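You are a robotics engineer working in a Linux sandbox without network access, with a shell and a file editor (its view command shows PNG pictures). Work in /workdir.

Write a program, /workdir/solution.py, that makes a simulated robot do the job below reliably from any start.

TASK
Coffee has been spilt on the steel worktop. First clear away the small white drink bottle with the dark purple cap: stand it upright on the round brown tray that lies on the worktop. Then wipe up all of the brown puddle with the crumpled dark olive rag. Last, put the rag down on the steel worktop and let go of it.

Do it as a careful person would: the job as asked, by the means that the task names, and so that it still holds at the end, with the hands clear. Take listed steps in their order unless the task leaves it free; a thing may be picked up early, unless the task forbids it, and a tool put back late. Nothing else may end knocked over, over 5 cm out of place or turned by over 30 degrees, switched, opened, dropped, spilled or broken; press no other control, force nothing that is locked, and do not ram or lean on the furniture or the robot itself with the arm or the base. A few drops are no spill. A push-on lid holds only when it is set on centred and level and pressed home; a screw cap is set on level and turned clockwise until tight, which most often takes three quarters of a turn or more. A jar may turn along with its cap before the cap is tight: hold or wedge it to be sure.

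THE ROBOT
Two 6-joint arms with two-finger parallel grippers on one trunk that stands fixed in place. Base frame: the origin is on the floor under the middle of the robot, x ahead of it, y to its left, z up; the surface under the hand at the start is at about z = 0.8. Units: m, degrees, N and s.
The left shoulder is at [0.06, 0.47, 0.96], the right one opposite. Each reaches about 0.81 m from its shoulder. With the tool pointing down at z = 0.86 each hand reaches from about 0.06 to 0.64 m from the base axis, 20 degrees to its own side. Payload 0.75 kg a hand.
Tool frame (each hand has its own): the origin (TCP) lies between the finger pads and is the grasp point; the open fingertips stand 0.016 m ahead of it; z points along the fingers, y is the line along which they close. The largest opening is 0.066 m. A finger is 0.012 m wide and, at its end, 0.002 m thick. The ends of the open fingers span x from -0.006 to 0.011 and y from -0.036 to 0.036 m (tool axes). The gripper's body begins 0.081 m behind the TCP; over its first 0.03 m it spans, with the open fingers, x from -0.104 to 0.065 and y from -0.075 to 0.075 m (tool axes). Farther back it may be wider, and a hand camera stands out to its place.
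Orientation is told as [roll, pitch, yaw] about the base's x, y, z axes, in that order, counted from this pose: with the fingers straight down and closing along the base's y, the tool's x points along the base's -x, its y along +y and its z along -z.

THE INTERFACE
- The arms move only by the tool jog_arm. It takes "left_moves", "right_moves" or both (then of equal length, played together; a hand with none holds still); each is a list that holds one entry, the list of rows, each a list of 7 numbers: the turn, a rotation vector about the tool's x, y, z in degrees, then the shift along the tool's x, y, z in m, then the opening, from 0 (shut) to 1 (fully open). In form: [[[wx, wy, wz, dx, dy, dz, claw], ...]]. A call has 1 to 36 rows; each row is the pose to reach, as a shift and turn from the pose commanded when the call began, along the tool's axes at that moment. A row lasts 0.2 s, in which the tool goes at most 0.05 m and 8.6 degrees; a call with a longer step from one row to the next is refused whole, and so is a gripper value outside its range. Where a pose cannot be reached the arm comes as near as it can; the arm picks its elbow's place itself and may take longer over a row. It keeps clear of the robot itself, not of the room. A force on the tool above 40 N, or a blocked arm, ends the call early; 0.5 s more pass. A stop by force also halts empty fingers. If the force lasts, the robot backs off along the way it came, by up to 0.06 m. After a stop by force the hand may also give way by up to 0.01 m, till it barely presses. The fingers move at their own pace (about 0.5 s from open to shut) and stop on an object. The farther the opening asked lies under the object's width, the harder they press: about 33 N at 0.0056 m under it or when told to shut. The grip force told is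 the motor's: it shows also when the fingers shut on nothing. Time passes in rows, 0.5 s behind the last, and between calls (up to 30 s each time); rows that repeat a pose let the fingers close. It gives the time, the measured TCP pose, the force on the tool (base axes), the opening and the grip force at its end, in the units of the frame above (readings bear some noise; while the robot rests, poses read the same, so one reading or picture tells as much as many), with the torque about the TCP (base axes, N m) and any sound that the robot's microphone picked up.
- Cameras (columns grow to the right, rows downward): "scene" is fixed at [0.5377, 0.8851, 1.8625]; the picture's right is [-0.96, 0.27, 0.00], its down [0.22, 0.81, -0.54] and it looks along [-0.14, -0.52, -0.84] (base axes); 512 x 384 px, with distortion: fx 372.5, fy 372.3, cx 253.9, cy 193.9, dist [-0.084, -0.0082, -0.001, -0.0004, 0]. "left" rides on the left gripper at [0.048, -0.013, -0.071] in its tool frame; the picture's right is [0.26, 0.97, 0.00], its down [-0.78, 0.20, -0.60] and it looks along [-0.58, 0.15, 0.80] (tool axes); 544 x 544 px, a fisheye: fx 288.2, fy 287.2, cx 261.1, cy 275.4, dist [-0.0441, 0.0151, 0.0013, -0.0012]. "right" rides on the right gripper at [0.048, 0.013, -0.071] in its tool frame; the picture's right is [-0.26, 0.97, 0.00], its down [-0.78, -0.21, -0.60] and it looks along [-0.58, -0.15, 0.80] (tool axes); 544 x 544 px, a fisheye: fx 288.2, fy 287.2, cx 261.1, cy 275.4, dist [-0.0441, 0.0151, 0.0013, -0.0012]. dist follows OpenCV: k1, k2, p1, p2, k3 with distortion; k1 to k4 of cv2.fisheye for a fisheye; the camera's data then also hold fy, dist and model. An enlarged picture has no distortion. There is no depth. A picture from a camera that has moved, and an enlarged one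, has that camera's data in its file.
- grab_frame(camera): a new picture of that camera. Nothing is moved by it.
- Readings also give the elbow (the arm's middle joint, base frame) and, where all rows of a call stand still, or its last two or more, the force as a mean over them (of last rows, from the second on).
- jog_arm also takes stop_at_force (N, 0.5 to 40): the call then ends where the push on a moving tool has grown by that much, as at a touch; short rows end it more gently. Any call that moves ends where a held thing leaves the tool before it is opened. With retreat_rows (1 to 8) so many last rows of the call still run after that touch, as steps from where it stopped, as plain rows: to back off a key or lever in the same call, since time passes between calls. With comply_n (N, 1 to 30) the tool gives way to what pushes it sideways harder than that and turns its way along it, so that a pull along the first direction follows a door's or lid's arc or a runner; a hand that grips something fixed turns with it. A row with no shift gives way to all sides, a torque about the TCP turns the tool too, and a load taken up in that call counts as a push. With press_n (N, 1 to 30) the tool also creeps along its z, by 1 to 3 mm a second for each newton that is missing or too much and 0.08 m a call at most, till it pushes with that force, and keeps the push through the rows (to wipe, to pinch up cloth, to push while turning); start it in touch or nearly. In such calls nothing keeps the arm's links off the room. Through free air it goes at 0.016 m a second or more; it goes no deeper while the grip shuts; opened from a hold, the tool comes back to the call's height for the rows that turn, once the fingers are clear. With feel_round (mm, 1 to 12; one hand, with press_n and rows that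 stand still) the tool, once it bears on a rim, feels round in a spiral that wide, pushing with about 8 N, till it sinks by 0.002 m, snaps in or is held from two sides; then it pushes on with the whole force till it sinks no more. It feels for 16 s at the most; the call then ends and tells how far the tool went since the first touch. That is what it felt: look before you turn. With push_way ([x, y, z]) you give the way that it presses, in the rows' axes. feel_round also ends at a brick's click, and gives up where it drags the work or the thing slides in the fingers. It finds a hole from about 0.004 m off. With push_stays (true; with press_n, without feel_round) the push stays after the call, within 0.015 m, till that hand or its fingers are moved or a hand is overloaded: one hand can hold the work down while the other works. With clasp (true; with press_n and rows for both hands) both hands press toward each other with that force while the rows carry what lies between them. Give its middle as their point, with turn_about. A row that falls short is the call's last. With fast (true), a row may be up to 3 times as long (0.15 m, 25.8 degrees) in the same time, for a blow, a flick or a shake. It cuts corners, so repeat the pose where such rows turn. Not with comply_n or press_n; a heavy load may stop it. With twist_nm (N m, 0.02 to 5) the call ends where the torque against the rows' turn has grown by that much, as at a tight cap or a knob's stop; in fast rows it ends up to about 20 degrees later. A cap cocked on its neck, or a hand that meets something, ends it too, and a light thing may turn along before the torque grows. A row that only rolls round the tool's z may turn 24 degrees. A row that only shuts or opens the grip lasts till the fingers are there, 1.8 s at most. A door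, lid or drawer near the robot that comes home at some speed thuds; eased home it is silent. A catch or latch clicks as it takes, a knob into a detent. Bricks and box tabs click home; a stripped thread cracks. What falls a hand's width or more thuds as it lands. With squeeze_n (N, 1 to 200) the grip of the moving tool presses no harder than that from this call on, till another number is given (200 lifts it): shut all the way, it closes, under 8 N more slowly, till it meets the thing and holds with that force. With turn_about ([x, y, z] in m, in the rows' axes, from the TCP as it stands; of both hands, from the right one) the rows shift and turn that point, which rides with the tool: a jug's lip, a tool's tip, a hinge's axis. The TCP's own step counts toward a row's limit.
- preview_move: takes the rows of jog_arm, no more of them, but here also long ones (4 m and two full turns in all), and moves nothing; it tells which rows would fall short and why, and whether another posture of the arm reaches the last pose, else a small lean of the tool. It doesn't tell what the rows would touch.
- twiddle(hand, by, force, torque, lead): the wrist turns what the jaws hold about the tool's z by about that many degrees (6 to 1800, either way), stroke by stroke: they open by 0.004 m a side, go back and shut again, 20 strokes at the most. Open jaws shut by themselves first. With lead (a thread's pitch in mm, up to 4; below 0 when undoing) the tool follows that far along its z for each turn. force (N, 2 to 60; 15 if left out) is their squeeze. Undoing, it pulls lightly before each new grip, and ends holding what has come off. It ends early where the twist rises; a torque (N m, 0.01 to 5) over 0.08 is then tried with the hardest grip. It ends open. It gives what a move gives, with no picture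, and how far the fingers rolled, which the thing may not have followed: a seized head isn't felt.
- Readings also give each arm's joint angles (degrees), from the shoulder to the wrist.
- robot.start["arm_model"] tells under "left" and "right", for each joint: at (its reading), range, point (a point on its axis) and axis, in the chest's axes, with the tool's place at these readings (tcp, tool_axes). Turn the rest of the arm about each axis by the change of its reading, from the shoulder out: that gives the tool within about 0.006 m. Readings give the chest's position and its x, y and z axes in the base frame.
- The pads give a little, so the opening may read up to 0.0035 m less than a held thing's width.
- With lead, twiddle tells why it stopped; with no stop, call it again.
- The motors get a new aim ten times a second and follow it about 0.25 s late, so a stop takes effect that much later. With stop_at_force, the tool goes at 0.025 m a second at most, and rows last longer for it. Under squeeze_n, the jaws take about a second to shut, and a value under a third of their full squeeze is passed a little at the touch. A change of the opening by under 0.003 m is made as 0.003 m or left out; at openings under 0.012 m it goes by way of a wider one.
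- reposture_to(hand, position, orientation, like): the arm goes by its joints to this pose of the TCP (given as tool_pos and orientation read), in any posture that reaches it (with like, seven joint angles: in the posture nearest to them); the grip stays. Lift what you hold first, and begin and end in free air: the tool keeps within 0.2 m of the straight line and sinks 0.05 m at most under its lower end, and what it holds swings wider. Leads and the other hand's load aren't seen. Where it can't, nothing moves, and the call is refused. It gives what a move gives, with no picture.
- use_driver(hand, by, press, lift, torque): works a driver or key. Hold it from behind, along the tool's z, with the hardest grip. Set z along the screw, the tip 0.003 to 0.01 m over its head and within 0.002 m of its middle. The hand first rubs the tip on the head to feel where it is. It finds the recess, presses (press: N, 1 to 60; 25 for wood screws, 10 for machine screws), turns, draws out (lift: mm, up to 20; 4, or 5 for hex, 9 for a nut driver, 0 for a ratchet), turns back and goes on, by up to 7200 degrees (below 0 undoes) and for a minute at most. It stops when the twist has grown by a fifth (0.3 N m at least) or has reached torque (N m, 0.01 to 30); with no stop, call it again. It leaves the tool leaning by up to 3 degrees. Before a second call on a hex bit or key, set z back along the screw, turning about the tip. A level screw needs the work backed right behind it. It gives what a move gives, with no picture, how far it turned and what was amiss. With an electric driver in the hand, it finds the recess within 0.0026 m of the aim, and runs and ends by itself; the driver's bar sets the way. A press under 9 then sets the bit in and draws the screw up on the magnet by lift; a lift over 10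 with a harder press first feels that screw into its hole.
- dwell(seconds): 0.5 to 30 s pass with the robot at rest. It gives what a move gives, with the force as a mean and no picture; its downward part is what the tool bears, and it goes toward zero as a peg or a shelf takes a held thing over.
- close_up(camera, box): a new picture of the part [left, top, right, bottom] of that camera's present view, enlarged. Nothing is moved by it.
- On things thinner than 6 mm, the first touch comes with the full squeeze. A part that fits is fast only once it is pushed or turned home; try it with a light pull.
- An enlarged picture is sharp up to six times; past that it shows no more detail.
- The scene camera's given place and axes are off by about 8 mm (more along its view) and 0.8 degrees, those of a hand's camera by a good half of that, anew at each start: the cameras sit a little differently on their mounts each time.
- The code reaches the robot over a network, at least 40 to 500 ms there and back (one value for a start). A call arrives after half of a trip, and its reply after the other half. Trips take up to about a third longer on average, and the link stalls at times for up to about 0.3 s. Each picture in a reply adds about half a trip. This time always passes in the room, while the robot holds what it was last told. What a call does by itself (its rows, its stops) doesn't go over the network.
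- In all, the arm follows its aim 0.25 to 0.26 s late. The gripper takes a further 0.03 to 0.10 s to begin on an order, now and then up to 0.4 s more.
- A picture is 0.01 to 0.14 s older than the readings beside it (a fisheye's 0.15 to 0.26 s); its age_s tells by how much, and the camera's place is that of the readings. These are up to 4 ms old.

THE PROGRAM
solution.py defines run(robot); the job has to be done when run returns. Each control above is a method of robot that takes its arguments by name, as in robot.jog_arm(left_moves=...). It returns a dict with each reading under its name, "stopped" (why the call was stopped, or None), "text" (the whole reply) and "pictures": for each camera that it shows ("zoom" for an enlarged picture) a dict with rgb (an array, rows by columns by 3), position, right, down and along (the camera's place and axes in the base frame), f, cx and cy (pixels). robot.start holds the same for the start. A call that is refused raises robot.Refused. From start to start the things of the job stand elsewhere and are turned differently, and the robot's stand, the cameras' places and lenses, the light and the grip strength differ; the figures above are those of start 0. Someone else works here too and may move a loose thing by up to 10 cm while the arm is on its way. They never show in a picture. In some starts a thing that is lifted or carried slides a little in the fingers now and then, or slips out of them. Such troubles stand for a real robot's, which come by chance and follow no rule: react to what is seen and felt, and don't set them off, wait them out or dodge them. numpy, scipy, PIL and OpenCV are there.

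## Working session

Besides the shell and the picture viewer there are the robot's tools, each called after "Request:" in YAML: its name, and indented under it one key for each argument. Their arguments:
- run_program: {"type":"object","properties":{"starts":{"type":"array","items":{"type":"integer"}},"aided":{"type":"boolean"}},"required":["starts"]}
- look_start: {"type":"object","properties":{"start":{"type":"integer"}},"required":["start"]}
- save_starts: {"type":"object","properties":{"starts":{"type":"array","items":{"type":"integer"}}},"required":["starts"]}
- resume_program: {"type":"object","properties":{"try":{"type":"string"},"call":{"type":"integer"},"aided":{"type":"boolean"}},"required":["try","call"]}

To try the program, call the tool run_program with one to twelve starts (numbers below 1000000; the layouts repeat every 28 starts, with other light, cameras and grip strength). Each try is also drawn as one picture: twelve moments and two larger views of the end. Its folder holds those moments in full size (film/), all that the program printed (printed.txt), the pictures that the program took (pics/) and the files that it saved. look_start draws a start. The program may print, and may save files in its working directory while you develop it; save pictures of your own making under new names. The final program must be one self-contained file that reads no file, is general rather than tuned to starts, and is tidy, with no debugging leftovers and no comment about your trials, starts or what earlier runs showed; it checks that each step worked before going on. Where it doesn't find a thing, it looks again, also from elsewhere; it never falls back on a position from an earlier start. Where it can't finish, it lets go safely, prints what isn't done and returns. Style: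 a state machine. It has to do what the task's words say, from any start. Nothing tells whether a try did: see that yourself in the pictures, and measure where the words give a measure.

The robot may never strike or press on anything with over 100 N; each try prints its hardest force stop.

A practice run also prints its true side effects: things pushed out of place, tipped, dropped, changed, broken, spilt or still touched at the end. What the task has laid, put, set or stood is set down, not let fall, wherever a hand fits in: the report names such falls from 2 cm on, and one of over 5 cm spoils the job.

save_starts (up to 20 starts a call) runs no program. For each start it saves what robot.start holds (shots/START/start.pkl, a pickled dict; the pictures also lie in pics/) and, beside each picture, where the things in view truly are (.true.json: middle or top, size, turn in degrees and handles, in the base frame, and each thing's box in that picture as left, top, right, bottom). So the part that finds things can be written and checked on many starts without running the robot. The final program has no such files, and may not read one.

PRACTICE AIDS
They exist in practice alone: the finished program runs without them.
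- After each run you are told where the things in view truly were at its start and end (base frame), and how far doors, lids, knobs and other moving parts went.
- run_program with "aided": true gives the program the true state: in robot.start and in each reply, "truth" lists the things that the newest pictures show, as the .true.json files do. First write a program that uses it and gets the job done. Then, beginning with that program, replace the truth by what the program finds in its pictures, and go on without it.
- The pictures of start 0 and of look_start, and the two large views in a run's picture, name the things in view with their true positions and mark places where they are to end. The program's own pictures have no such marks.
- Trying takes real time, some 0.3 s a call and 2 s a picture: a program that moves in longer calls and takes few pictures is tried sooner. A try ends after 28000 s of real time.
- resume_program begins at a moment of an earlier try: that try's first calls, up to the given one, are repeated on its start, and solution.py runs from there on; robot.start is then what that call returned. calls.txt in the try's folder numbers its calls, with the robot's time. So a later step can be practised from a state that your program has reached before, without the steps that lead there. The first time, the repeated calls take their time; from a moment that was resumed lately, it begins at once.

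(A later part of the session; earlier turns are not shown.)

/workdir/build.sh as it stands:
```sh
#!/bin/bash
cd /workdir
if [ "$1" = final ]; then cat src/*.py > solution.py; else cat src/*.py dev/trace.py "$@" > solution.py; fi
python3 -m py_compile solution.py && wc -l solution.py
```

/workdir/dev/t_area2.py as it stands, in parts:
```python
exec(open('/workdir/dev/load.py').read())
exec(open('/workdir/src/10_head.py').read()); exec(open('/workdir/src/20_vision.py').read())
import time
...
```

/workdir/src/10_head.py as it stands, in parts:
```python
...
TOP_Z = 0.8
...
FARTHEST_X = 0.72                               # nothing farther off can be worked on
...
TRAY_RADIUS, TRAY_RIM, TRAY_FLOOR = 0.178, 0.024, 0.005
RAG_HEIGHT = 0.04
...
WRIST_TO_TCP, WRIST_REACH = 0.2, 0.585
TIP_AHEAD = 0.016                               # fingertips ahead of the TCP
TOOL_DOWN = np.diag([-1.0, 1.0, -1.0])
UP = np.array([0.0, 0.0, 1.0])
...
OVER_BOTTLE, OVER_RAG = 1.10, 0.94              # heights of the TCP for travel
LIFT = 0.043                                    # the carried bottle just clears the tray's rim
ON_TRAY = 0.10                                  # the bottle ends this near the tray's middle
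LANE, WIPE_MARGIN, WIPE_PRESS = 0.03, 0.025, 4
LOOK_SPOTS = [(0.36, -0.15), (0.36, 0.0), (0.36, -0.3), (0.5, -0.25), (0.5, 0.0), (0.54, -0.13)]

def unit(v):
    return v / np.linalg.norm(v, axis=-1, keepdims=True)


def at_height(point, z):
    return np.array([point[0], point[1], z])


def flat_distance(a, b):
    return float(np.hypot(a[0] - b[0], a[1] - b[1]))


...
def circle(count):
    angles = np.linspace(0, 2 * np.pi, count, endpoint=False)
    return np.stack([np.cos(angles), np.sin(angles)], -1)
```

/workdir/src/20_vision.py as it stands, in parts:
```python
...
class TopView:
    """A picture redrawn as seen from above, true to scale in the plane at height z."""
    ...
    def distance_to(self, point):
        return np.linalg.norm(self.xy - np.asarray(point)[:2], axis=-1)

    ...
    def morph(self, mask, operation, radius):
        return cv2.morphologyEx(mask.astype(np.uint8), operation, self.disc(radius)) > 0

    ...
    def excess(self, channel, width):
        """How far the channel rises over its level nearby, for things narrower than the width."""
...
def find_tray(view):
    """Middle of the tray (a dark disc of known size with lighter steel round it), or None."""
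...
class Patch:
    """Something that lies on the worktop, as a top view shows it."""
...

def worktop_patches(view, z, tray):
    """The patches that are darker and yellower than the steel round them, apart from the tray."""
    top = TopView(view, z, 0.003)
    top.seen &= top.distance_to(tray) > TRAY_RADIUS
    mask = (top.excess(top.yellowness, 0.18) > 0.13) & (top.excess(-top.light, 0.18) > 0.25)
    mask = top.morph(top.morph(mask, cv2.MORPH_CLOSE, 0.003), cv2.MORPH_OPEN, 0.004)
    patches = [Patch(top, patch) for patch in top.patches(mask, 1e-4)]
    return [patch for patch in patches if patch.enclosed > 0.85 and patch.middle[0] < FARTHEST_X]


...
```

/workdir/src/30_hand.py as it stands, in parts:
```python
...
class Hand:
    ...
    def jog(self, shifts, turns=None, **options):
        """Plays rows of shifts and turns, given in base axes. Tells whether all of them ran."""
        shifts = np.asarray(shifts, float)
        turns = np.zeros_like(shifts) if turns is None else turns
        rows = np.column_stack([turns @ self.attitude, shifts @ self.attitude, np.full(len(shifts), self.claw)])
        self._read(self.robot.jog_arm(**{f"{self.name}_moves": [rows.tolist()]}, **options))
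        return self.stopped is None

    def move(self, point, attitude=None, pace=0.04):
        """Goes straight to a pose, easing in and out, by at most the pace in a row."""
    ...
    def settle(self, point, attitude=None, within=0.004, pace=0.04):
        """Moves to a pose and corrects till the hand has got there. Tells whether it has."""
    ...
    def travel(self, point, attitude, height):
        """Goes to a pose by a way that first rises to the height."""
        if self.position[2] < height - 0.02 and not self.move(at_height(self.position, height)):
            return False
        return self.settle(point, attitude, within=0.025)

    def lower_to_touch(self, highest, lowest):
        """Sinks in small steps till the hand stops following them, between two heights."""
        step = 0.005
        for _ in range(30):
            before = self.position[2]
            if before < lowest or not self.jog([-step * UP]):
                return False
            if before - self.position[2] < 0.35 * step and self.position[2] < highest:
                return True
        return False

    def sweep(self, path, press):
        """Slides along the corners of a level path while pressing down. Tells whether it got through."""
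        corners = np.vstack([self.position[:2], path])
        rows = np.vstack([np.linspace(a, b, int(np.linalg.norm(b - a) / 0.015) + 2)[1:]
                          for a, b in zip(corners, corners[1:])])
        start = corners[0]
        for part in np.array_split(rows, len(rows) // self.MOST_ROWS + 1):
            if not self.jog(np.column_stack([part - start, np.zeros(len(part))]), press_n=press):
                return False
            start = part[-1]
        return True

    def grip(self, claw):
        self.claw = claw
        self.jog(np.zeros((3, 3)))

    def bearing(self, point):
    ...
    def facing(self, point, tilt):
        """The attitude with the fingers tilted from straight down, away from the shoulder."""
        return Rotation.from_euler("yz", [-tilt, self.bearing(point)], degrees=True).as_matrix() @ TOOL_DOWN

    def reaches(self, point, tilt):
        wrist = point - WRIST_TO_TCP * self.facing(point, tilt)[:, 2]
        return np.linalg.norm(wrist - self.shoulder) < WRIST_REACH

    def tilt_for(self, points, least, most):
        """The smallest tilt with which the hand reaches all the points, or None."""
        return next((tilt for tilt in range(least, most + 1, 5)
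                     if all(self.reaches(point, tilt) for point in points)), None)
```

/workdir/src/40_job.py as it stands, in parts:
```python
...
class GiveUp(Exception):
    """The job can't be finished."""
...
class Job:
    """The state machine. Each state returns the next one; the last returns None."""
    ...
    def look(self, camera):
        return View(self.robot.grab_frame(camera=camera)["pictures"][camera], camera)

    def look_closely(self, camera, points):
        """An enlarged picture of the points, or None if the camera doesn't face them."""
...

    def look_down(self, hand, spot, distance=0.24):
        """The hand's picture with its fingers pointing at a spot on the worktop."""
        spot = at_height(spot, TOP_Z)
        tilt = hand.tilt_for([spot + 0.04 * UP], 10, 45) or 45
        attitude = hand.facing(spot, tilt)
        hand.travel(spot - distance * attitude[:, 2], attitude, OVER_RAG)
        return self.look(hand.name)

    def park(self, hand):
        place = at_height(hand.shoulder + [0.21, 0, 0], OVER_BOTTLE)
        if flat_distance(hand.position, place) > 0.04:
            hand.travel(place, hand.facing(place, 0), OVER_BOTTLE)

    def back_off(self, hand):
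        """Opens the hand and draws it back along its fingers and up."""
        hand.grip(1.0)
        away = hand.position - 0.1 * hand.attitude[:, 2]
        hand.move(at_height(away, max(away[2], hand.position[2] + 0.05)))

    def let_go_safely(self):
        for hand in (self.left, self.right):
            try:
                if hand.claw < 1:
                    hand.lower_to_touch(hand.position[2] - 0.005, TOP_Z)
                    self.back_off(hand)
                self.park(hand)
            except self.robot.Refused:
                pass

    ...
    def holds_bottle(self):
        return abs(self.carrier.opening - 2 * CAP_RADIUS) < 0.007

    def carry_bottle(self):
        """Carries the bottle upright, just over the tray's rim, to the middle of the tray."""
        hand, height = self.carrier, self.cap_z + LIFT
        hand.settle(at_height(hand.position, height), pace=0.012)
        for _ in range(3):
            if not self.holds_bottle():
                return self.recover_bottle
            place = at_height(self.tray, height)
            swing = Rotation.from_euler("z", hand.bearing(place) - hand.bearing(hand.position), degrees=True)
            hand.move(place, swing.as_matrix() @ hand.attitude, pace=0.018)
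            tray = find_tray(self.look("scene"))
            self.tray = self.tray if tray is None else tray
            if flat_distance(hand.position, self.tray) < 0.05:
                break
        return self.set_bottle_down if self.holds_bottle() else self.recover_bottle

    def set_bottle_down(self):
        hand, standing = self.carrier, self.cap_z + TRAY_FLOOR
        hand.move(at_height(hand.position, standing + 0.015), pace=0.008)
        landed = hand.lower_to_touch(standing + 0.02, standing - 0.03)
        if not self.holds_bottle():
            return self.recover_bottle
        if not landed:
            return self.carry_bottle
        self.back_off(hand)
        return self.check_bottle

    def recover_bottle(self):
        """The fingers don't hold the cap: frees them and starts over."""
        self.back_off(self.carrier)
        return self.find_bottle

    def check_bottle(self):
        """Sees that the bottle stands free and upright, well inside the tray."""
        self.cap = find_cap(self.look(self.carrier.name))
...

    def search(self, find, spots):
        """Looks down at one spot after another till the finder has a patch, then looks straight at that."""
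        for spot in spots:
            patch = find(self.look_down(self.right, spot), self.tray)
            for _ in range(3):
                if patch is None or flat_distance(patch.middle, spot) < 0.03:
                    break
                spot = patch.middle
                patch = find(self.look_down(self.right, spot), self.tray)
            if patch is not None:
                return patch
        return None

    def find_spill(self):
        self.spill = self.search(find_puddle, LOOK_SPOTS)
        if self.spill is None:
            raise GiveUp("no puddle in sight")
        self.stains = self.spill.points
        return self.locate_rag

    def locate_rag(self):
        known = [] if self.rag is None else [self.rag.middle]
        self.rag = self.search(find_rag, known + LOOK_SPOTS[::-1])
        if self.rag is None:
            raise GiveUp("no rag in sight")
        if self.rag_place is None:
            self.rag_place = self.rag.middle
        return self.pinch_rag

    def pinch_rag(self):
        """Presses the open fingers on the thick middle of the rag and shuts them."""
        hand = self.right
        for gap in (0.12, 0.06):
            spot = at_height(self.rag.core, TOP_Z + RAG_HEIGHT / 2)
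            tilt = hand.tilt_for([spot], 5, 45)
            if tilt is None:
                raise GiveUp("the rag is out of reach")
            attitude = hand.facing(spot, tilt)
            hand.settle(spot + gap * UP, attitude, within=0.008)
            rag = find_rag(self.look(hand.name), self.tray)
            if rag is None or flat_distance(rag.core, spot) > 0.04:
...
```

```bash
cd /workdir && python3 - <<'EOF'
import re
s=open('src/20_vision.py').read()
i=s.index('def worktop_patches')
s=s[:i]+'''def view_round(view, spot, z, radius):
    return TopView(view, z, 0.003, (spot[0] - radius, spot[0] + radius), (spot[1] - radius, spot[1] + radius))


def worktop_patches(view, spot, z, tray):
    """The patches near a spot that are darker and yellower than the steel round them."""
    top = view_round(view, spot, z, 0.32)
    top.seen &= top.distance_to(tray) > TRAY_RADIUS
    mask = (top.excess(top.yellowness, 0.18) > 0.13) & (top.excess(-top.light, 0.18) > 0.25)
    mask = top.morph(top.morph(mask, cv2.MORPH_CLOSE, 0.003), cv2.MORPH_OPEN, 0.004)
    patches = [Patch(top, patch) for patch in top.patches(mask, 5e-4)]
    return [patch for patch in patches if patch.enclosed > 0.85 and patch.middle[0] < FARTHEST_X
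            and flat_distance(patch.middle, spot) < 0.2]


def find_puddle(view, spot, tray):
    """The largest coffee-brown patch near the spot, or None."""
    brown = [patch for patch in worktop_patches(view, spot, TOP_Z, tray)
             if patch.light < -0.3 and patch.redness > 0.2 and patch.yellowness > 1.1 * patch.redness]
    return max(brown, key=lambda patch: patch.area, default=None)


def find_rag(view, spot, tray):
    """The broadest dark olive patch of the rag's size near the spot, or None. Coffee may have browned it."""
    olive = [patch for patch in worktop_patches(view, spot, TOP_Z + RAG_HEIGHT / 2, tray)
             if 0.008 < patch.area < 0.045 and patch.depth.max() > 0.025 and patch.light < -0.45
             and patch.yellowness > 0.18 and patch.redness < 0.55 * patch.yellowness]
    return max(olive, key=lambda patch: patch.depth.max(), default=None)


def rag_lies_at(view, spot):
    """Whether the spot looks like the rag all round, against the lightest steel nearby."""
    top = view_round(view, spot, TOP_Z + RAG_HEIGHT / 2, 0.15)
    under = top.seen & (top.distance_to(spot) < 0.025)
    if not under.any():
        return False
    return np.mean(top.light[under] < np.percentile(top.light[top.seen], 85) - 0.35) > 0.9
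'''
open('src/20_vision.py','w').write(s)

s=open('src/30_hand.py').read()
a=s.index('    def lower_to_touch'); b=s.index('    def sweep')
s=s[:a]+'''    def press_down(self, force, lowest):
        """Sinks till the hand bears on something with the force. Tells whether it does."""
        for call in range(6):
            before = self.position[2]
            if before < lowest or not self.jog(np.zeros((12, 3)), **self._pressing(force)):
                return False
            if call > 0 and before - self.position[2] < 0.002:
                return True
        return False

    def _pressing(self, force):
        return {"press_n": force, "push_way": (-UP @ self.attitude).tolist()}

'''+s[b:]
s=s.replace("np.zeros(len(part))]), press_n=press):","np.zeros(len(part))]), **self._pressing(force)):").replace("def sweep(self, path, press)","def sweep(self, path, force)")
s=s.replace('''    def grip(self, claw):
        self.claw = claw
        self.jog(np.zeros((3, 3)))
''','''    def grip(self, claw, force=None):
        """Opens or shuts the fingers, pressing down if a force is given, and waits till they rest."""
        self.claw = claw
        self.jog(np.zeros((6, 3)), **(self._pressing(force) if force else {}))
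        for _ in range(4):
            before = self.opening
            self.jog(np.zeros((1, 3)))
            if abs(self.opening - before) < 0.001:
                break
''')
open('src/30_hand.py','w').write(s)

s=open('src/40_job.py').read()
s=s.replace("hand.lower_to_touch(hand.position[2] - 0.005, TOP_Z)","hand.press_down(TOUCH, TOP_Z)")
a=s.index('    def carry_bottle'); b=s.index('    def recover_bottle')
s=s[:a]+'''    def carry_bottle(self):
        """Carries the bottle upright, just over the tray's rim, in stages that keep its height."""
        hand, height = self.carrier, self.cap_z + LIFT
        upright, bearing = hand.attitude, hand.bearing(hand.position)
        hand.settle(at_height(hand.position, height), upright, within=0.008, pace=0.012)
        for stage in range(12):
            if not self.holds_bottle():
                return self.recover_bottle
            if flat_distance(hand.position, self.tray) < 0.03:
                self.update_tray()
                if flat_distance(hand.position, self.tray) < 0.05:
                    return self.set_bottle_down
            way = at_height(self.tray - hand.position, 0)
            place = at_height(hand.position + unit(way) * min(np.linalg.norm(way), 0.07 if stage else 0.02), height)
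            swing = Rotation.from_euler("z", hand.bearing(place) - bearing, degrees=True).as_matrix()
            if hand.move(place, swing @ upright, pace=0.018) and hand.position[2] < height - 0.008:
                hand.settle(place, swing @ upright, within=0.008, pace=0.012)
        return self.set_bottle_down

    def update_tray(self):
        tray = find_tray(self.look("scene"))
        self.tray = self.tray if tray is None else tray

    def set_bottle_down(self):
        hand, standing = self.carrier, self.cap_z + TRAY_FLOOR
        landed = hand.press_down(TOUCH, standing - 0.03)
        if not self.holds_bottle():
            return self.recover_bottle
        if not landed:
            return self.carry_bottle
        self.back_off(hand)
        return self.check_bottle

'''+s[b:]
s=s.replace('''        tray = find_tray(self.look("scene"))
        self.tray = self.tray if tray is None else tray
        if self.cap is None or flat''','''        self.update_tray()
        if self.cap is None or flat''')
a=s.index('    def search(')
s=s[:a]+'''    def search(self, find, spots):
        """Looks down at one spot after another till the finder has a patch, then looks straight at that."""
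        for spot in spots:
            patch = find(self.look_down(spot), spot, self.tray)
            for _ in range(3):
                if patch is None or flat_distance(patch.middle, spot) < 0.03:
                    break
                spot = patch.middle
                patch = find(self.look_down(spot), spot, self.tray)
            if patch is not None:
                return patch
        return None

    def find_spill(self):
        self.spill = self.search(find_puddle, LOOK_SPOTS)
        if self.spill is None:
            raise GiveUp("no puddle in sight")
        self.stains = self.spill.points
        return self.locate_rag

    def locate_rag(self):
        known = [] if self.rag is None else [self.rag]
        patch = self.search(find_rag, known + LOOK_SPOTS[::-1])
        if patch is None:
            raise GiveUp("no rag in sight")
        self.rag = patch.core
        if self.rag_place is None:
            self.rag_place = patch.middle
        return self.pinch_rag

    def pinch_rag(self):
        """Presses the open fingers on the thick middle of the rag and shuts them."""
        hand = self.right
        spot, attitude = self.work_pose(self.rag, TOP_Z + RAG_HEIGHT / 2)
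        hand.settle(spot + 0.12 * UP, attitude, within=0.01)
        patch = find_rag(self.look(hand.name), spot, self.tray)
        if patch is None or flat_distance(patch.core, self.rag) > 0.03:
            return self.locate_rag
        spot, attitude = self.work_pose(patch.core, spot[2])
        hand.settle(spot + 0.06 * UP, attitude, within=0.01, pace=0.02)
        if not rag_lies_at(self.look(hand.name), spot):
            return self.locate_rag
        hand.press_down(PINCH_PRESS, TOP_Z - 0.01)
        hand.grip(0.0, PINCH_PRESS)
        if self.holds_rag():
            hand.settle(at_height(hand.position, OVER_RAG), within=0.02, pace=0.02)
        return self.wipe if self.holds_rag() else self.recover_rag

    def holds_rag(self):
        return self.right.opening > 0.002

    def recover_rag(self):
        """The fingers don't hold the rag: frees them and looks for it, first where the hand is."""
        self.rag = self.right.position
        self.back_off(self.right)
        return self.locate_rag

    def lower_rag(self, spot):
        """Carries the rag over a spot and lowers it till it bears on the worktop."""
        hand = self.right
        spot, attitude = self.work_pose(spot, TOP_Z + RAG_HEIGHT / 2)
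        hand.travel(at_height(spot, OVER_RAG), attitude, OVER_RAG)
        if not self.holds_rag():
            return False
        hand.move(spot + 0.05 * UP, attitude, pace=0.02)
        return self.holds_rag() and hand.press_down(TOUCH, TOP_Z - 0.01) and self.holds_rag()

    def wipe(self):
        middle = self.stains.mean(0)
        leave = middle + 0.05 * unit(self.rag_place[:2] - middle)
        if self.lower_rag(middle):
            self.right.sweep(np.vstack([wiping_path(self.stains), middle, leave]), WIPE_PRESS)
        return self.put_rag_down if self.holds_rag() else self.recover_rag

    def put_rag_down(self):
        if not self.lower_rag(self.rag_place):
            return self.put_rag_down if self.holds_rag() else self.recover_rag
        self.rag = self.right.position
        self.back_off(self.right)
        return self.check_worktop

    def check_worktop(self):
        """Sees that the rag lies on the worktop and that no coffee is left."""
        rag = find_rag(self.look_down(self.rag), self.rag, self.tray)
        self.look_down(self.spill.middle)
        area = np.array([at_height(p, TOP_Z) for p in self.spill.middle[:2] + 0.11 * circle(16)])
        self.look_closely("right", area)
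        self.park(self.right)
        self.look_closely("scene", area)
        return None


def run(robot):
    Job(robot).run()
'''
a=s.index('    def look_down('); b=s.index('    def park(')
s=s[:a]+'''    def work_pose(self, spot, z):
        """The right hand's pose at a spot, or at the nearest place that it reaches. The farther out
        it works, the more it leans back, which keeps its bracket off the things at the back."""
        hand = self.right
        way = at_height(spot, 0) - at_height(hand.shoulder, 0)
        spot = at_height(hand.shoulder + unit(way) * min(np.linalg.norm(way), WORK_REACH), z)
        least = int(np.interp(spot[0], (0.45, 0.65), (0, 35)))
        return spot, hand.facing(spot, hand.tilt_for([spot], least, 45) or least)

    def look_down(self, spot):
        """The right hand's picture with its fingers pointing at a spot on the worktop."""
        spot, attitude = self.work_pose(spot, TOP_Z)
        self.right.travel(spot - 0.24 * attitude[:, 2], attitude, OVER_RAG)
        return self.look("right")

'''+s[b:]
open('src/40_job.py','w').write(s)
s=open('src/10_head.py').read()
s=s.replace("LIFT = 0.043 ","LIFT = 0.040 ")
s=s.replace("LANE, WIPE_MARGIN, WIPE_PRESS = 0.03, 0.025, 4\n","LANE, WIPE_MARGIN = 0.03, 0.025\nTOUCH, PINCH_PRESS, WIPE_PRESS = 2, 5, 4        # forces in N\n")
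s=s.replace("TIP_AHEAD = 0.016                               # fingertips ahead of the TCP\n","WORK_REACH = 0.70                               # from the shoulder, with the hand on the worktop\n")
open('src/10_head.py','w').write(s)
EOF
cat > dev/onepass.py <<'EOF'
def wiping_path(points):
    m = points.mean(0)
    return np.array([m + [0, 0.03], m - [0, 0.03]])
EOF
./build.sh dev/onepass.py
```

```text
786 solution.py
```

Request:
run_program:
  starts: [8,9,11,14,18,20,22,23]
  aided: true

```text
start 8: the program ran to its end; ended at 154 s after 89 calls; force stops 0; side effects: none; picture: runs/010_start8/film.png
truly, at the start (base frame, m): yoghurt drink bottle middle [0.447, -0.059, 0.893], turned -178.0 degrees; serving tray middle [0.53, 0.18, 0.812], turned -90.0 degrees; wiping rag middle [0.578, -0.125, 0.814], its own corners [[0.513, -0.073, 0.802], [0.602, -0.043, 0.802], [0.583, -0.035, 0.804], [0.509, -0.235, 0.811]], 31% lying open; steel worktop top [0.55, 0.2, 0.8], turned -90.0 degrees; bottle cap middle [0.447, -0.059, 0.98], turned -178.0 degrees; scale power key middle [0.49, -0.412, 0.823], slid to -0.0 (shut 0.0, open 0.002); saucer middle [0.57, 0.439, 0.81], turned -90.0 degrees; bottle cap middle [0.736, -0.303, 0.949], turned -110.0 degrees; mint sprig middle [0.723, -0.233, 0.837], turned -90.0 degrees
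truly, at the end (base frame, m): yoghurt drink bottle middle [0.534, 0.176, 0.898], turned -155.0 degrees; serving tray middle [0.53, 0.18, 0.812], turned -90.0 degrees; wiping rag middle [0.571, -0.155, 0.816], its own corners [[0.519, -0.146, 0.802], [0.588, -0.098, 0.802], [0.546, -0.072, 0.802], [0.567, -0.177, 0.802]], 23% lying open; steel worktop top [0.55, 0.2, 0.8], turned -90.0 degrees; scale power key middle [0.49, -0.412, 0.823], slid to -0.0 (shut 0.0, open 0.002); scale tare key middle [0.509, -0.547, 0.823], slid to -0.0 (shut 0.0, open 0.002); coffee cup middle [0.361, 0.713, 0.834], turned -178.0 degrees; bar scale middle [0.556, -0.472, 0.815], turned -82.0 degrees; bottle cap middle [0.678, -0.49, 1.106], turned 20.0 degrees; bottle cap middle [0.534, 0.176, 0.985], turned -155.0 degrees; coffee cup middle [0.558, 0.578, 0.834], turned -117.0 degrees; saucer middle [0.57, 0.439, 0.81], turned -90.0 degrees; blood orange syrup bottle middle [0.678, -0.49, 0.957], turned 20.0 degrees
truly, parts that move: scale power key slides from 0 (shut) to 2 (open) mm: -0 at the start, -0 to -0 on the way, -0 at the end; scale tare key slides from 0 (shut) to 2 (open) mm: -0 at the start, -0 to -0 on the way, -0 at the end
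Done: the bottle stands on the tray, the puddle is wiped up, the rag is put down.
find_bottle@0 hover_by_cap@6 grasp_cap@8 carry_bottle@15 update_tray@23 set_bottle_down@24 check_bottle@31 update_tray@34 find_spill@35 locate_rag@37 pinch_rag@41 locate_rag@44 pinch_rag@46 wipe@58 put_rag_down@66 check_worktop@78 t 154.0

start 9: the program ran to its end; ended at 194 s after 121 calls; force stops 0; side effects: rag was laid on the spill, not wiped over it; picture: runs/010_start9/film.png
truly, at the start (base frame, m): yoghurt drink bottle middle [0.407, -0.045, 0.893], turned 5.0 degrees; serving tray middle [0.48, 0.18, 0.812], turned -90.0 degrees; wiping rag middle [0.528, -0.125, 0.814], its own corners [[0.463, -0.073, 0.802], [0.552, -0.043, 0.802], [0.533, -0.035, 0.804], [0.459, -0.235, 0.811]], 31% lying open; steel worktop top [0.5, 0.2, 0.8], turned -90.0 degrees; bottle cap middle [0.407, -0.045, 0.98], turned 5.0 degrees; scale power key middle [0.44, -0.412, 0.823], slid to -0.0 (shut 0.0, open 0.002); saucer middle [0.52, 0.439, 0.81], turned -90.0 degrees
truly, at the end (base frame, m): yoghurt drink bottle middle [0.448, 0.172, 0.898], turned 23.0 degrees; serving tray middle [0.48, 0.18, 0.812], turned -90.0 degrees; wiping rag middle [0.514, -0.121, 0.815], its own corners [[0.444, -0.08, 0.802], [0.535, -0.044, 0.802], [0.509, -0.043, 0.802], [0.437, -0.156, 0.802]], 28% lying open; steel worktop top [0.5, 0.2, 0.8], turned -90.0 degrees; scale power key middle [0.44, -0.412, 0.823], slid to -0.0 (shut 0.0, open 0.002); scale tare key middle [0.459, -0.547, 0.823], slid to -0.0 (shut 0.0, open 0.002); bottle cap middle [0.628, -0.49, 1.106], turned 20.0 degrees; bar scale middle [0.506, -0.472, 0.815], turned -82.0 degrees; coffee cup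 middle [0.311, 0.713, 0.834], turned -178.0 degrees; bottle cap middle [0.448, 0.172, 0.985], turned 23.0 degrees; coffee cup middle [0.508, 0.578, 0.834], turned -117.0 degrees; saucer middle [0.52, 0.439, 0.81], turned -90.0 degrees; blood orange syrup bottle middle [0.628, -0.49, 0.957], turned 20.0 degrees; bottle cap middle [0.664, -0.396, 1.034], turned -98.0 degrees; bottle cap middle [0.648, -0.668, 1.034], turned -145.0 degrees; coconut milk bottle middle [0.664, -0.396, 0.919], turned -98.0 degrees
truly, parts that move: scale power key slides from 0 (shut) to 2 (open) mm: -0 at the start, -0 to -0 on the way, -0 at the end; scale tare key slides from 0 (shut) to 2 (open) mm: -0 at the start, -0 to -0 on the way, -0 at the end
Done: the bottle stands on the tray, the puddle is wiped up, the rag is put down.
find_bottle@0 hover_by_cap@4 grasp_cap@6 recover_bottle@14 find_bottle@17 hover_by_cap@21 grasp_cap@23 recover_bottle@31 find_bottle@34 hover_by_cap@38 grasp_cap@40 carry_bottle@54 update_tray@60 set_bottle_down@61 check_bottle@70 update_tray@73 find_spill@74 locate_rag@78 pinch_rag@80 wipe@91 put_rag_down@99 check_worktop@110 t 193.4

start 11: the program ran to its end; ended at 146 s after 79 calls; force stops 0; side effects: rag was laid on the spill, not wiped over it; picture: runs/010_start11/film.png
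truly, at the start (base frame, m): yoghurt drink bottle middle [0.41, -0.009, 0.893], turned -103.0 degrees; serving tray middle [0.48, 0.23, 0.812], turned -90.0 degrees; wiping rag middle [0.528, -0.075, 0.814], its own corners [[0.463, -0.023, 0.802], [0.552, 0.007, 0.802], [0.533, 0.014, 0.804], [0.459, -0.185, 0.811]], 31% lying open; steel worktop top [0.5, 0.25, 0.8], turned -90.0 degrees; bottle cap middle [0.41, -0.009, 0.98], turned -103.0 degrees; saucer middle [0.521, 0.489, 0.81], turned -90.0 degrees
truly, at the end (base frame, m): yoghurt drink bottle middle [0.49, 0.235, 0.898], turned -78.0 degrees; serving tray middle [0.48, 0.23, 0.812], turned -90.0 degrees; wiping rag middle [0.521, -0.122, 0.817], its own corners [[0.462, -0.107, 0.802], [0.509, -0.072, 0.802], [0.539, -0.086, 0.802], [0.464, -0.159, 0.802]], 24% lying open; steel worktop top [0.5, 0.25, 0.8], turned -90.0 degrees; scale tare key middle [0.459, -0.497, 0.823], slid to -0.0 (shut 0.0, open 0.002); scale power key middle [0.44, -0.363, 0.823], slid to -0.0 (shut 0.0, open 0.002); bottle cap middle [0.49, 0.235, 0.985], turned -78.0 degrees; bottle cap middle [0.628, -0.44, 1.106], turned 20.0 degrees; bar scale middle [0.506, -0.422, 0.815], turned -82.0 degrees; saucer middle [0.521, 0.489, 0.81], turned -90.0 degrees; coffee cup middle [0.508, 0.628, 0.834], turned -117.0 degrees; blood orange syrup bottle middle [0.628, -0.44, 0.957], turned 20.0 degrees; coffee cup middle [0.311, 0.763, 0.834], turned -178.0 degrees; bottle cap middle [0.648, -0.618, 1.034], turned -145.0 degrees; bottle cap middle [0.664, -0.346, 1.034], turned -98.0 degrees; bottle cap middle [0.72, -0.462, 1.081], turned -140.0 degrees
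truly, parts that move: scale power key slides from 0 (shut) to 2 (open) mm: -0 at the start, -0 to -0 on the way, -0 at the end; scale tare key slides from 0 (shut) to 2 (open) mm: -0 at the start, -0 to -0 on the way, -0 at the end
Done: the bottle stands on the tray, the puddle is wiped up, the rag is put down.
find_bottle@0 hover_by_cap@5 grasp_cap@7 carry_bottle@14 update_tray@22 set_bottle_down@23 check_bottle@30 update_tray@33 find_spill@34 locate_rag@36 pinch_rag@38 wipe@49 put_rag_down@57 check_worktop@68 t 145.2

start 14: the program ran to its end; ended at 173 s after 95 calls; force stops 0; side effects: rag was laid on the spill, not wiped over it; picture: runs/010_start14/film.png
truly, at the start (base frame, m): yoghurt drink bottle middle [0.409, -0.004, 0.893], turned 71.0 degrees; serving tray middle [0.48, 0.23, 0.812], turned -90.0 degrees; wiping rag middle [0.528, -0.075, 0.814], its own corners [[0.463, -0.023, 0.802], [0.552, 0.007, 0.802], [0.533, 0.015, 0.804], [0.459, -0.185, 0.811]], 31% lying open; steel worktop top [0.5, 0.25, 0.8], turned -90.0 degrees; bottle cap middle [0.409, -0.004, 0.98], turned 71.0 degrees; scale power key middle [0.44, -0.362, 0.823], slid to -0.0 (shut 0.0, open 0.002); bottle cap middle [0.686, -0.253, 0.949], turned -110.0 degrees; mint sprig middle [0.673, -0.183, 0.837], turned -90.0 degrees; ribbed glass middle [0.673, -0.183, 0.836], turned -90.0 degrees; bottle cap middle [0.664, -0.346, 1.034], turned -98.0 degrees; bar scale middle [0.506, -0.422, 0.815], turned -82.0 degrees; squeeze bottle middle [0.686, -0.253, 0.869], turned -110.0 degrees; bar spoon middle [0.736, -0.125, 0.959], turned 132.0 degrees; steel muddler middle [0.719, -0.154, 0.883], turned -90.0 degrees; coconut milk bottle middle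 [0.664, -0.346, 0.919], turned -98.0 degrees; scale tare key middle [0.459, -0.497, 0.823], slid to -0.0 (shut 0.0, open 0.002)
truly, at the end (base frame, m): yoghurt drink bottle middle [0.461, 0.204, 0.898], turned 91.0 degrees; serving tray middle [0.48, 0.23, 0.812], turned -90.0 degrees; wiping rag middle [0.52, -0.092, 0.815], its own corners [[0.464, -0.067, 0.802], [0.534, -0.01, 0.802], [0.514, -0.013, 0.802], [0.445, -0.125, 0.802]], 26% lying open; steel worktop top [0.5, 0.25, 0.8], turned -90.0 degrees; scale tare key middle [0.459, -0.497, 0.823], slid to -0.0 (shut 0.0, open 0.002); scale power key middle [0.44, -0.362, 0.823], slid to -0.0 (shut 0.0, open 0.002); bottle cap middle [0.461, 0.204, 0.985], turned 91.0 degrees; bottle cap middle [0.628, -0.44, 1.106], turned 20.0 degrees; bar scale middle [0.506, -0.422, 0.815], turned -82.0 degrees; saucer middle [0.52, 0.489, 0.81], turned -90.0 degrees; blood orange syrup bottle middle [0.628, -0.44, 0.957], turned 20.0 degrees; coffee cup middle [0.508, 0.628, 0.834], turned -117.0 degrees; coffee cup middle [0.311, 0.763, 0.834], turned -178.0 degrees; bottle cap middle [0.648, -0.618, 1.034], turned -145.0 degrees; bottle cap middle [0.664, -0.346, 1.034], turned -98.0 degrees; bottle cap middle [0.72, -0.462, 1.081], turned -140.0 degrees
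truly, parts that move: scale power key slides from 0 (shut) to 2 (open) mm: -0 at the start, -0 to -0 on the way, -0 at the end; scale tare key slides from 0 (shut) to 2 (open) mm: -0 at the start, -0 to -0 on the way, -0 at the end
Done: the bottle stands on the tray, the puddle is wiped up, the rag is put down.
find_bottle@0 hover_by_cap@6 grasp_cap@8 carry_bottle@19 update_tray@25 set_bottle_down@26 check_bottle@33 update_tray@36 find_spill@37 locate_rag@41 pinch_rag@45 wipe@56 put_rag_down@64 put_rag_down@73 check_worktop@84 t 172.9

start 18: the program ran to its end; ended at 204 s after 117 calls; force stops 0; side effects: none; picture: runs/010_start18/film.png
truly, at the start (base frame, m): yoghurt drink bottle middle [0.453, -0.013, 0.893], turned -9.0 degrees; serving tray middle [0.53, 0.23, 0.812], turned -90.0 degrees; wiping rag middle [0.578, -0.075, 0.814], its own corners [[0.513, -0.023, 0.802], [0.602, 0.007, 0.802], [0.583, 0.015, 0.804], [0.509, -0.185, 0.811]], 31% lying open; steel worktop top [0.55, 0.25, 0.8], turned -90.0 degrees; bottle cap middle [0.453, -0.013, 0.98], turned -9.0 degrees; scale power key middle [0.49, -0.362, 0.823], slid to -0.0 (shut 0.0, open 0.002); saucer middle [0.57, 0.489, 0.81], turned -90.0 degrees; mint sprig middle [0.723, -0.183, 0.837], turned -90.0 degrees; bottle cap middle [0.736, -0.253, 0.949], turned -110.0 degrees; ribbed glass middle [0.723, -0.183, 0.836], turned -90.0 degrees; bar scale middle [0.556, -0.422, 0.815], turned -82.0 degrees
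truly, at the end (base frame, m): yoghurt drink bottle middle [0.551, 0.242, 0.898], turned 17.0 degrees; serving tray middle [0.53, 0.23, 0.812], turned -90.0 degrees; wiping rag middle [0.543, -0.109, 0.816], its own corners [[0.494, -0.11, 0.802], [0.548, -0.043, 0.802], [0.523, -0.028, 0.802], [0.533, -0.153, 0.802]], 27% lying open; steel worktop top [0.55, 0.25, 0.8], turned -90.0 degrees; scale tare key middle [0.509, -0.497, 0.823], slid to -0.0 (shut 0.0, open 0.002); scale power key middle [0.49, -0.362, 0.823], slid to -0.0 (shut 0.0, open 0.002); bottle cap middle [0.551, 0.242, 0.985], turned 17.0 degrees; bar scale middle [0.556, -0.422, 0.815], turned -82.0 degrees; bottle cap middle [0.678, -0.44, 1.106], turned 20.0 degrees; coffee cup middle [0.361, 0.763, 0.834], turned -178.0 degrees; saucer middle [0.57, 0.489, 0.81], turned -90.0 degrees; coffee cup middle [0.558, 0.628, 0.834], turned -117.0 degrees; blood orange syrup bottle middle [0.678, -0.44, 0.957], turned 20.0 degrees
truly, parts that move: scale power key slides from 0 (shut) to 2 (open) mm: -0 at the start, -0 to -0 on the way, -0 at the end; scale tare key slides from 0 (shut) to 2 (open) mm: -0 at the start, -0 to -0 on the way, -0 at the end
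Done: the bottle stands on the tray, the puddle is wiped up, the rag is put down.
find_bottle@0 hover_by_cap@6 grasp_cap@8 carry_bottle@14 update_tray@22 set_bottle_down@23 check_bottle@30 update_tray@33 find_spill@34 locate_rag@38 pinch_rag@42 locate_rag@45 pinch_rag@47 locate_rag@50 pinch_rag@52 locate_rag@55 pinch_rag@57 locate_rag@60 pinch_rag@62 locate_rag@65 pinch_rag@67 locate_rag@70 pinch_rag@72 wipe@86 put_rag_down@95 check_worktop@106 t 203.3

start 20: the program ran to its end; ended at 177 s after 79 calls; force stops 0; side effects: rag was laid on the spill, not wiped over it; picture: runs/010_start20/film.png
truly, at the start (base frame, m): yoghurt drink bottle middle [0.411, -0.049, 0.893], turned 104.0 degrees; serving tray middle [0.48, 0.18, 0.812], turned -90.0 degrees; wiping rag middle [0.528, -0.125, 0.814], its own corners [[0.463, -0.073, 0.802], [0.552, -0.043, 0.802], [0.533, -0.036, 0.804], [0.459, -0.235, 0.811]], 31% lying open; steel worktop top [0.5, 0.2, 0.8], turned -90.0 degrees; bottle cap middle [0.411, -0.049, 0.98], turned 104.0 degrees; bottle cap middle [0.686, -0.303, 0.949], turned -110.0 degrees; mint sprig middle [0.673, -0.233, 0.837], turned -90.0 degrees; ribbed glass middle [0.673, -0.233, 0.836], turned -90.0 degrees; bottle cap middle [0.664, -0.396, 1.034], turned -98.0 degrees; bar spoon middle [0.736, -0.175, 0.959], turned 132.0 degrees; bar scale middle [0.506, -0.472, 0.815], turned -82.0 degrees; steel muddler middle [0.719, -0.204, 0.883], turned -90.0 degrees; squeeze bottle middle [0.686, -0.303, 0.869], turned -110.0 degrees; saucer middle [0.521, 0.439, 0.81], turned -90.0 degrees; coconut milk bottle middle [0.664, -0.396, 0.919], turned -98.0 degrees
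truly, at the end (base frame, m): yoghurt drink bottle middle [0.478, 0.159, 0.898], turned 122.0 degrees; serving tray middle [0.48, 0.18, 0.812], turned -90.0 degrees; wiping rag middle [0.515, -0.138, 0.816], its own corners [[0.464, -0.114, 0.802], [0.506, -0.052, 0.802], [0.496, -0.058, 0.805], [0.454, -0.172, 0.802]], 26% lying open; steel worktop top [0.5, 0.2, 0.8], turned -90.0 degrees; scale power key middle [0.44, -0.413, 0.823], slid to -0.0 (shut 0.0, open 0.002); scale tare key middle [0.459, -0.547, 0.823], slid to -0.0 (shut 0.0, open 0.002); bottle cap middle [0.628, -0.49, 1.106], turned 20.0 degrees; coffee cup middle [0.311, 0.713, 0.834], turned -178.0 degrees; bar scale middle [0.506, -0.472, 0.815], turned -82.0 degrees; coffee cup middle [0.508, 0.578, 0.834], turned -117.0 degrees; saucer middle [0.521, 0.439, 0.81], turned -90.0 degrees; bottle cap middle [0.478, 0.159, 0.985], turned 122.0 degrees; blood orange syrup bottle middle [0.628, -0.49, 0.957], turned 20.0 degrees; bottle cap middle [0.664, -0.396, 1.034], turned -98.0 degrees; bottle cap middle [0.648, -0.668, 1.034], turned -145.0 degrees; coconut milk bottle middle [0.664, -0.396, 0.919], turned -98.0 degrees
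truly, parts that move: scale power key slides from 0 (shut) to 2 (open) mm: -0 at the start, -0 to -0 on the way, -0 at the end; scale tare key slides from 0 (shut) to 2 (open) mm: -0 at the start, -0 to -0 on the way, -0 at the end
Done: the bottle stands on the tray, the puddle is wiped up, the rag is put down.
find_bottle@0 hover_by_cap@6 grasp_cap@8 carry_bottle@15 update_tray@22 set_bottle_down@23 check_bottle@30 update_tray@33 find_spill@34 locate_rag@36 pinch_rag@38 wipe@49 put_rag_down@57 check_worktop@68 t 175.5

start 22: the program ran to its end; ended at 156 s after 80 calls; force stops 0; side effects: none; picture: runs/010_start22/film.png
truly, at the start (base frame, m): yoghurt drink bottle middle [0.464, -0.062, 0.893], turned 77.0 degrees; serving tray middle [0.53, 0.18, 0.812], turned -90.0 degrees; wiping rag middle [0.578, -0.125, 0.814], its own corners [[0.513, -0.073, 0.802], [0.602, -0.043, 0.802], [0.583, -0.035, 0.804], [0.509, -0.235, 0.811]], 31% lying open; steel worktop top [0.55, 0.2, 0.8], turned -90.0 degrees; bottle cap middle [0.464, -0.062, 0.98], turned 77.0 degrees; saucer middle [0.57, 0.439, 0.81], turned -90.0 degrees
truly, at the end (base frame, m): yoghurt drink bottle middle [0.532, 0.193, 0.898], turned 100.0 degrees; serving tray middle [0.53, 0.18, 0.812], turned -90.0 degrees; wiping rag middle [0.543, -0.118, 0.817], its own corners [[0.544, -0.091, 0.802], [0.569, -0.068, 0.802], [0.546, -0.058, 0.806], [0.485, -0.089, 0.817]], 24% lying open; steel worktop top [0.55, 0.2, 0.8], turned -90.0 degrees; scale power key middle [0.49, -0.412, 0.823], slid to -0.0 (shut 0.0, open 0.002); scale tare key middle [0.509, -0.547, 0.823], slid to -0.0 (shut 0.0, open 0.002); coffee cup middle [0.361, 0.713, 0.834], turned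 -178.0 degrees; bar scale middle [0.556, -0.472, 0.815], turned -82.0 degrees; bottle cap middle [0.532, 0.193, 0.985], turned 100.0 degrees; bottle cap middle [0.678, -0.49, 1.106], turned 20.0 degrees; coffee cup middle [0.558, 0.578, 0.834], turned -117.0 degrees; saucer middle [0.57, 0.439, 0.81], turned -90.0 degrees; blood orange syrup bottle middle [0.678, -0.49, 0.957], turned 20.0 degrees
truly, parts that move: scale power key slides from 0 (shut) to 2 (open) mm: -0 at the start, -0 to -0 on the way, -0 at the end; scale tare key slides from 0 (shut) to 2 (open) mm: -0 at the start, -0 to -0 on the way, -0 at the end
Done: the bottle stands on the tray, the puddle is wiped up, the rag is put down.
find_bottle@0 hover_by_cap@6 grasp_cap@8 carry_bottle@15 update_tray@23 set_bottle_down@24 check_bottle@32 update_tray@35 find_spill@36 locate_rag@38 pinch_rag@40 wipe@51 put_rag_down@59 check_worktop@69 t 155.3

start 23: the program ran to its end; ended at 303 s after 141 calls; force stops 0; side effects: none; picture: runs/010_start23/film.png
truly, at the start (base frame, m): yoghurt drink bottle middle [0.395, -0.094, 0.893], turned 92.0 degrees; serving tray middle [0.48, 0.13, 0.812], turned -90.0 degrees; wiping rag middle [0.528, -0.175, 0.814], its own corners [[0.463, -0.123, 0.802], [0.552, -0.093, 0.802], [0.533, -0.085, 0.804], [0.459, -0.285, 0.811]], 31% lying open; steel worktop top [0.5, 0.15, 0.8], turned -90.0 degrees; bottle cap middle [0.395, -0.094, 0.98], turned 93.0 degrees; scale power key middle [0.44, -0.462, 0.823], slid to -0.0 (shut 0.0, open 0.002); bottle cap middle [0.686, -0.353, 0.949], turned -110.0 degrees; bottle cap middle [0.664, -0.446, 1.034], turned -98.0 degrees; mint sprig middle [0.673, -0.283, 0.837], turned -90.0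 degrees; ribbed glass middle [0.673, -0.283, 0.836], turned -90.0 degrees; bar spoon middle [0.736, -0.225, 0.959], turned 132.0 degrees; steel muddler middle [0.719, -0.254, 0.883], turned -90.0 degrees; squeeze bottle middle [0.686, -0.353, 0.869], turned -110.0 degrees; coconut milk bottle middle [0.664, -0.446, 0.919], turned -98.0 degrees; bar scale middle [0.506, -0.522, 0.815], turned -82.0 degrees; long muddler middle [0.772, -0.229, 0.977], turned -90.0 degrees
truly, at the end (base frame, m): yoghurt drink bottle middle [0.477, 0.12, 0.898], turned 110.0 degrees; serving tray middle [0.48, 0.13, 0.812], turned -90.0 degrees; wiping rag middle [0.515, -0.188, 0.815], its own corners [[0.489, -0.135, 0.802], [0.534, -0.111, 0.802], [0.51, -0.113, 0.802], [0.431, -0.209, 0.802]], 27% lying open; steel worktop top [0.5, 0.15, 0.8], turned -90.0 degrees; scale power key middle [0.44, -0.462, 0.823], slid to -0.0 (shut 0.0, open 0.002); coffee cup middle [0.311, 0.663, 0.834], turned -178.0 degrees; scale tare key middle [0.459, -0.597, 0.823], slid to -0.0 (shut 0.0, open 0.002); bottle cap middle [0.628, -0.54, 1.106], turned 20.0 degrees; coffee cup middle [0.508, 0.528, 0.834], turned -117.0 degrees; bar scale middle [0.506, -0.522, 0.815], turned -82.0 degrees; bottle cap middle [0.664, -0.446, 1.034], turned -98.0 degrees; saucer middle [0.52, 0.389, 0.81], turned -90.0 degrees; blood orange syrup bottle middle [0.628, -0.54, 0.957], turned 20.0 degrees; coffee cup middle [0.495, 0.698, 0.834], turned -156.0 degrees; bottle cap middle [0.477, 0.12, 0.985], turned 110.0 degrees; coconut milk bottle middle [0.664, -0.446, 0.919], turned -98.0 degrees
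truly, parts that move: scale power key slides from 0 (shut) to 2 (open) mm: -0 at the start, -0 to -0 on the way, -0 at the end; scale tare key slides from 0 (shut) to 2 (open) mm: -0 at the start, -0 to -0 on the way, -0 at the end
Stopped: no success at the step 'put_rag_down'. Not done: wipe up the puddle, put the rag down.
find_bottle@0 hover_by_cap@5 grasp_cap@7 carry_bottle@15 update_tray@22 set_bottle_down@23 check_bottle@30 update_tray@33 find_spill@34 locate_rag@38 pinch_rag@42 wipe@54 put_rag_down@62 put_rag_down@71 put_rag_down@80 put_rag_down@89 put_rag_down@98 put_rag_down@107 put_rag_down@116 put_rag_down@125 t 302.9
```

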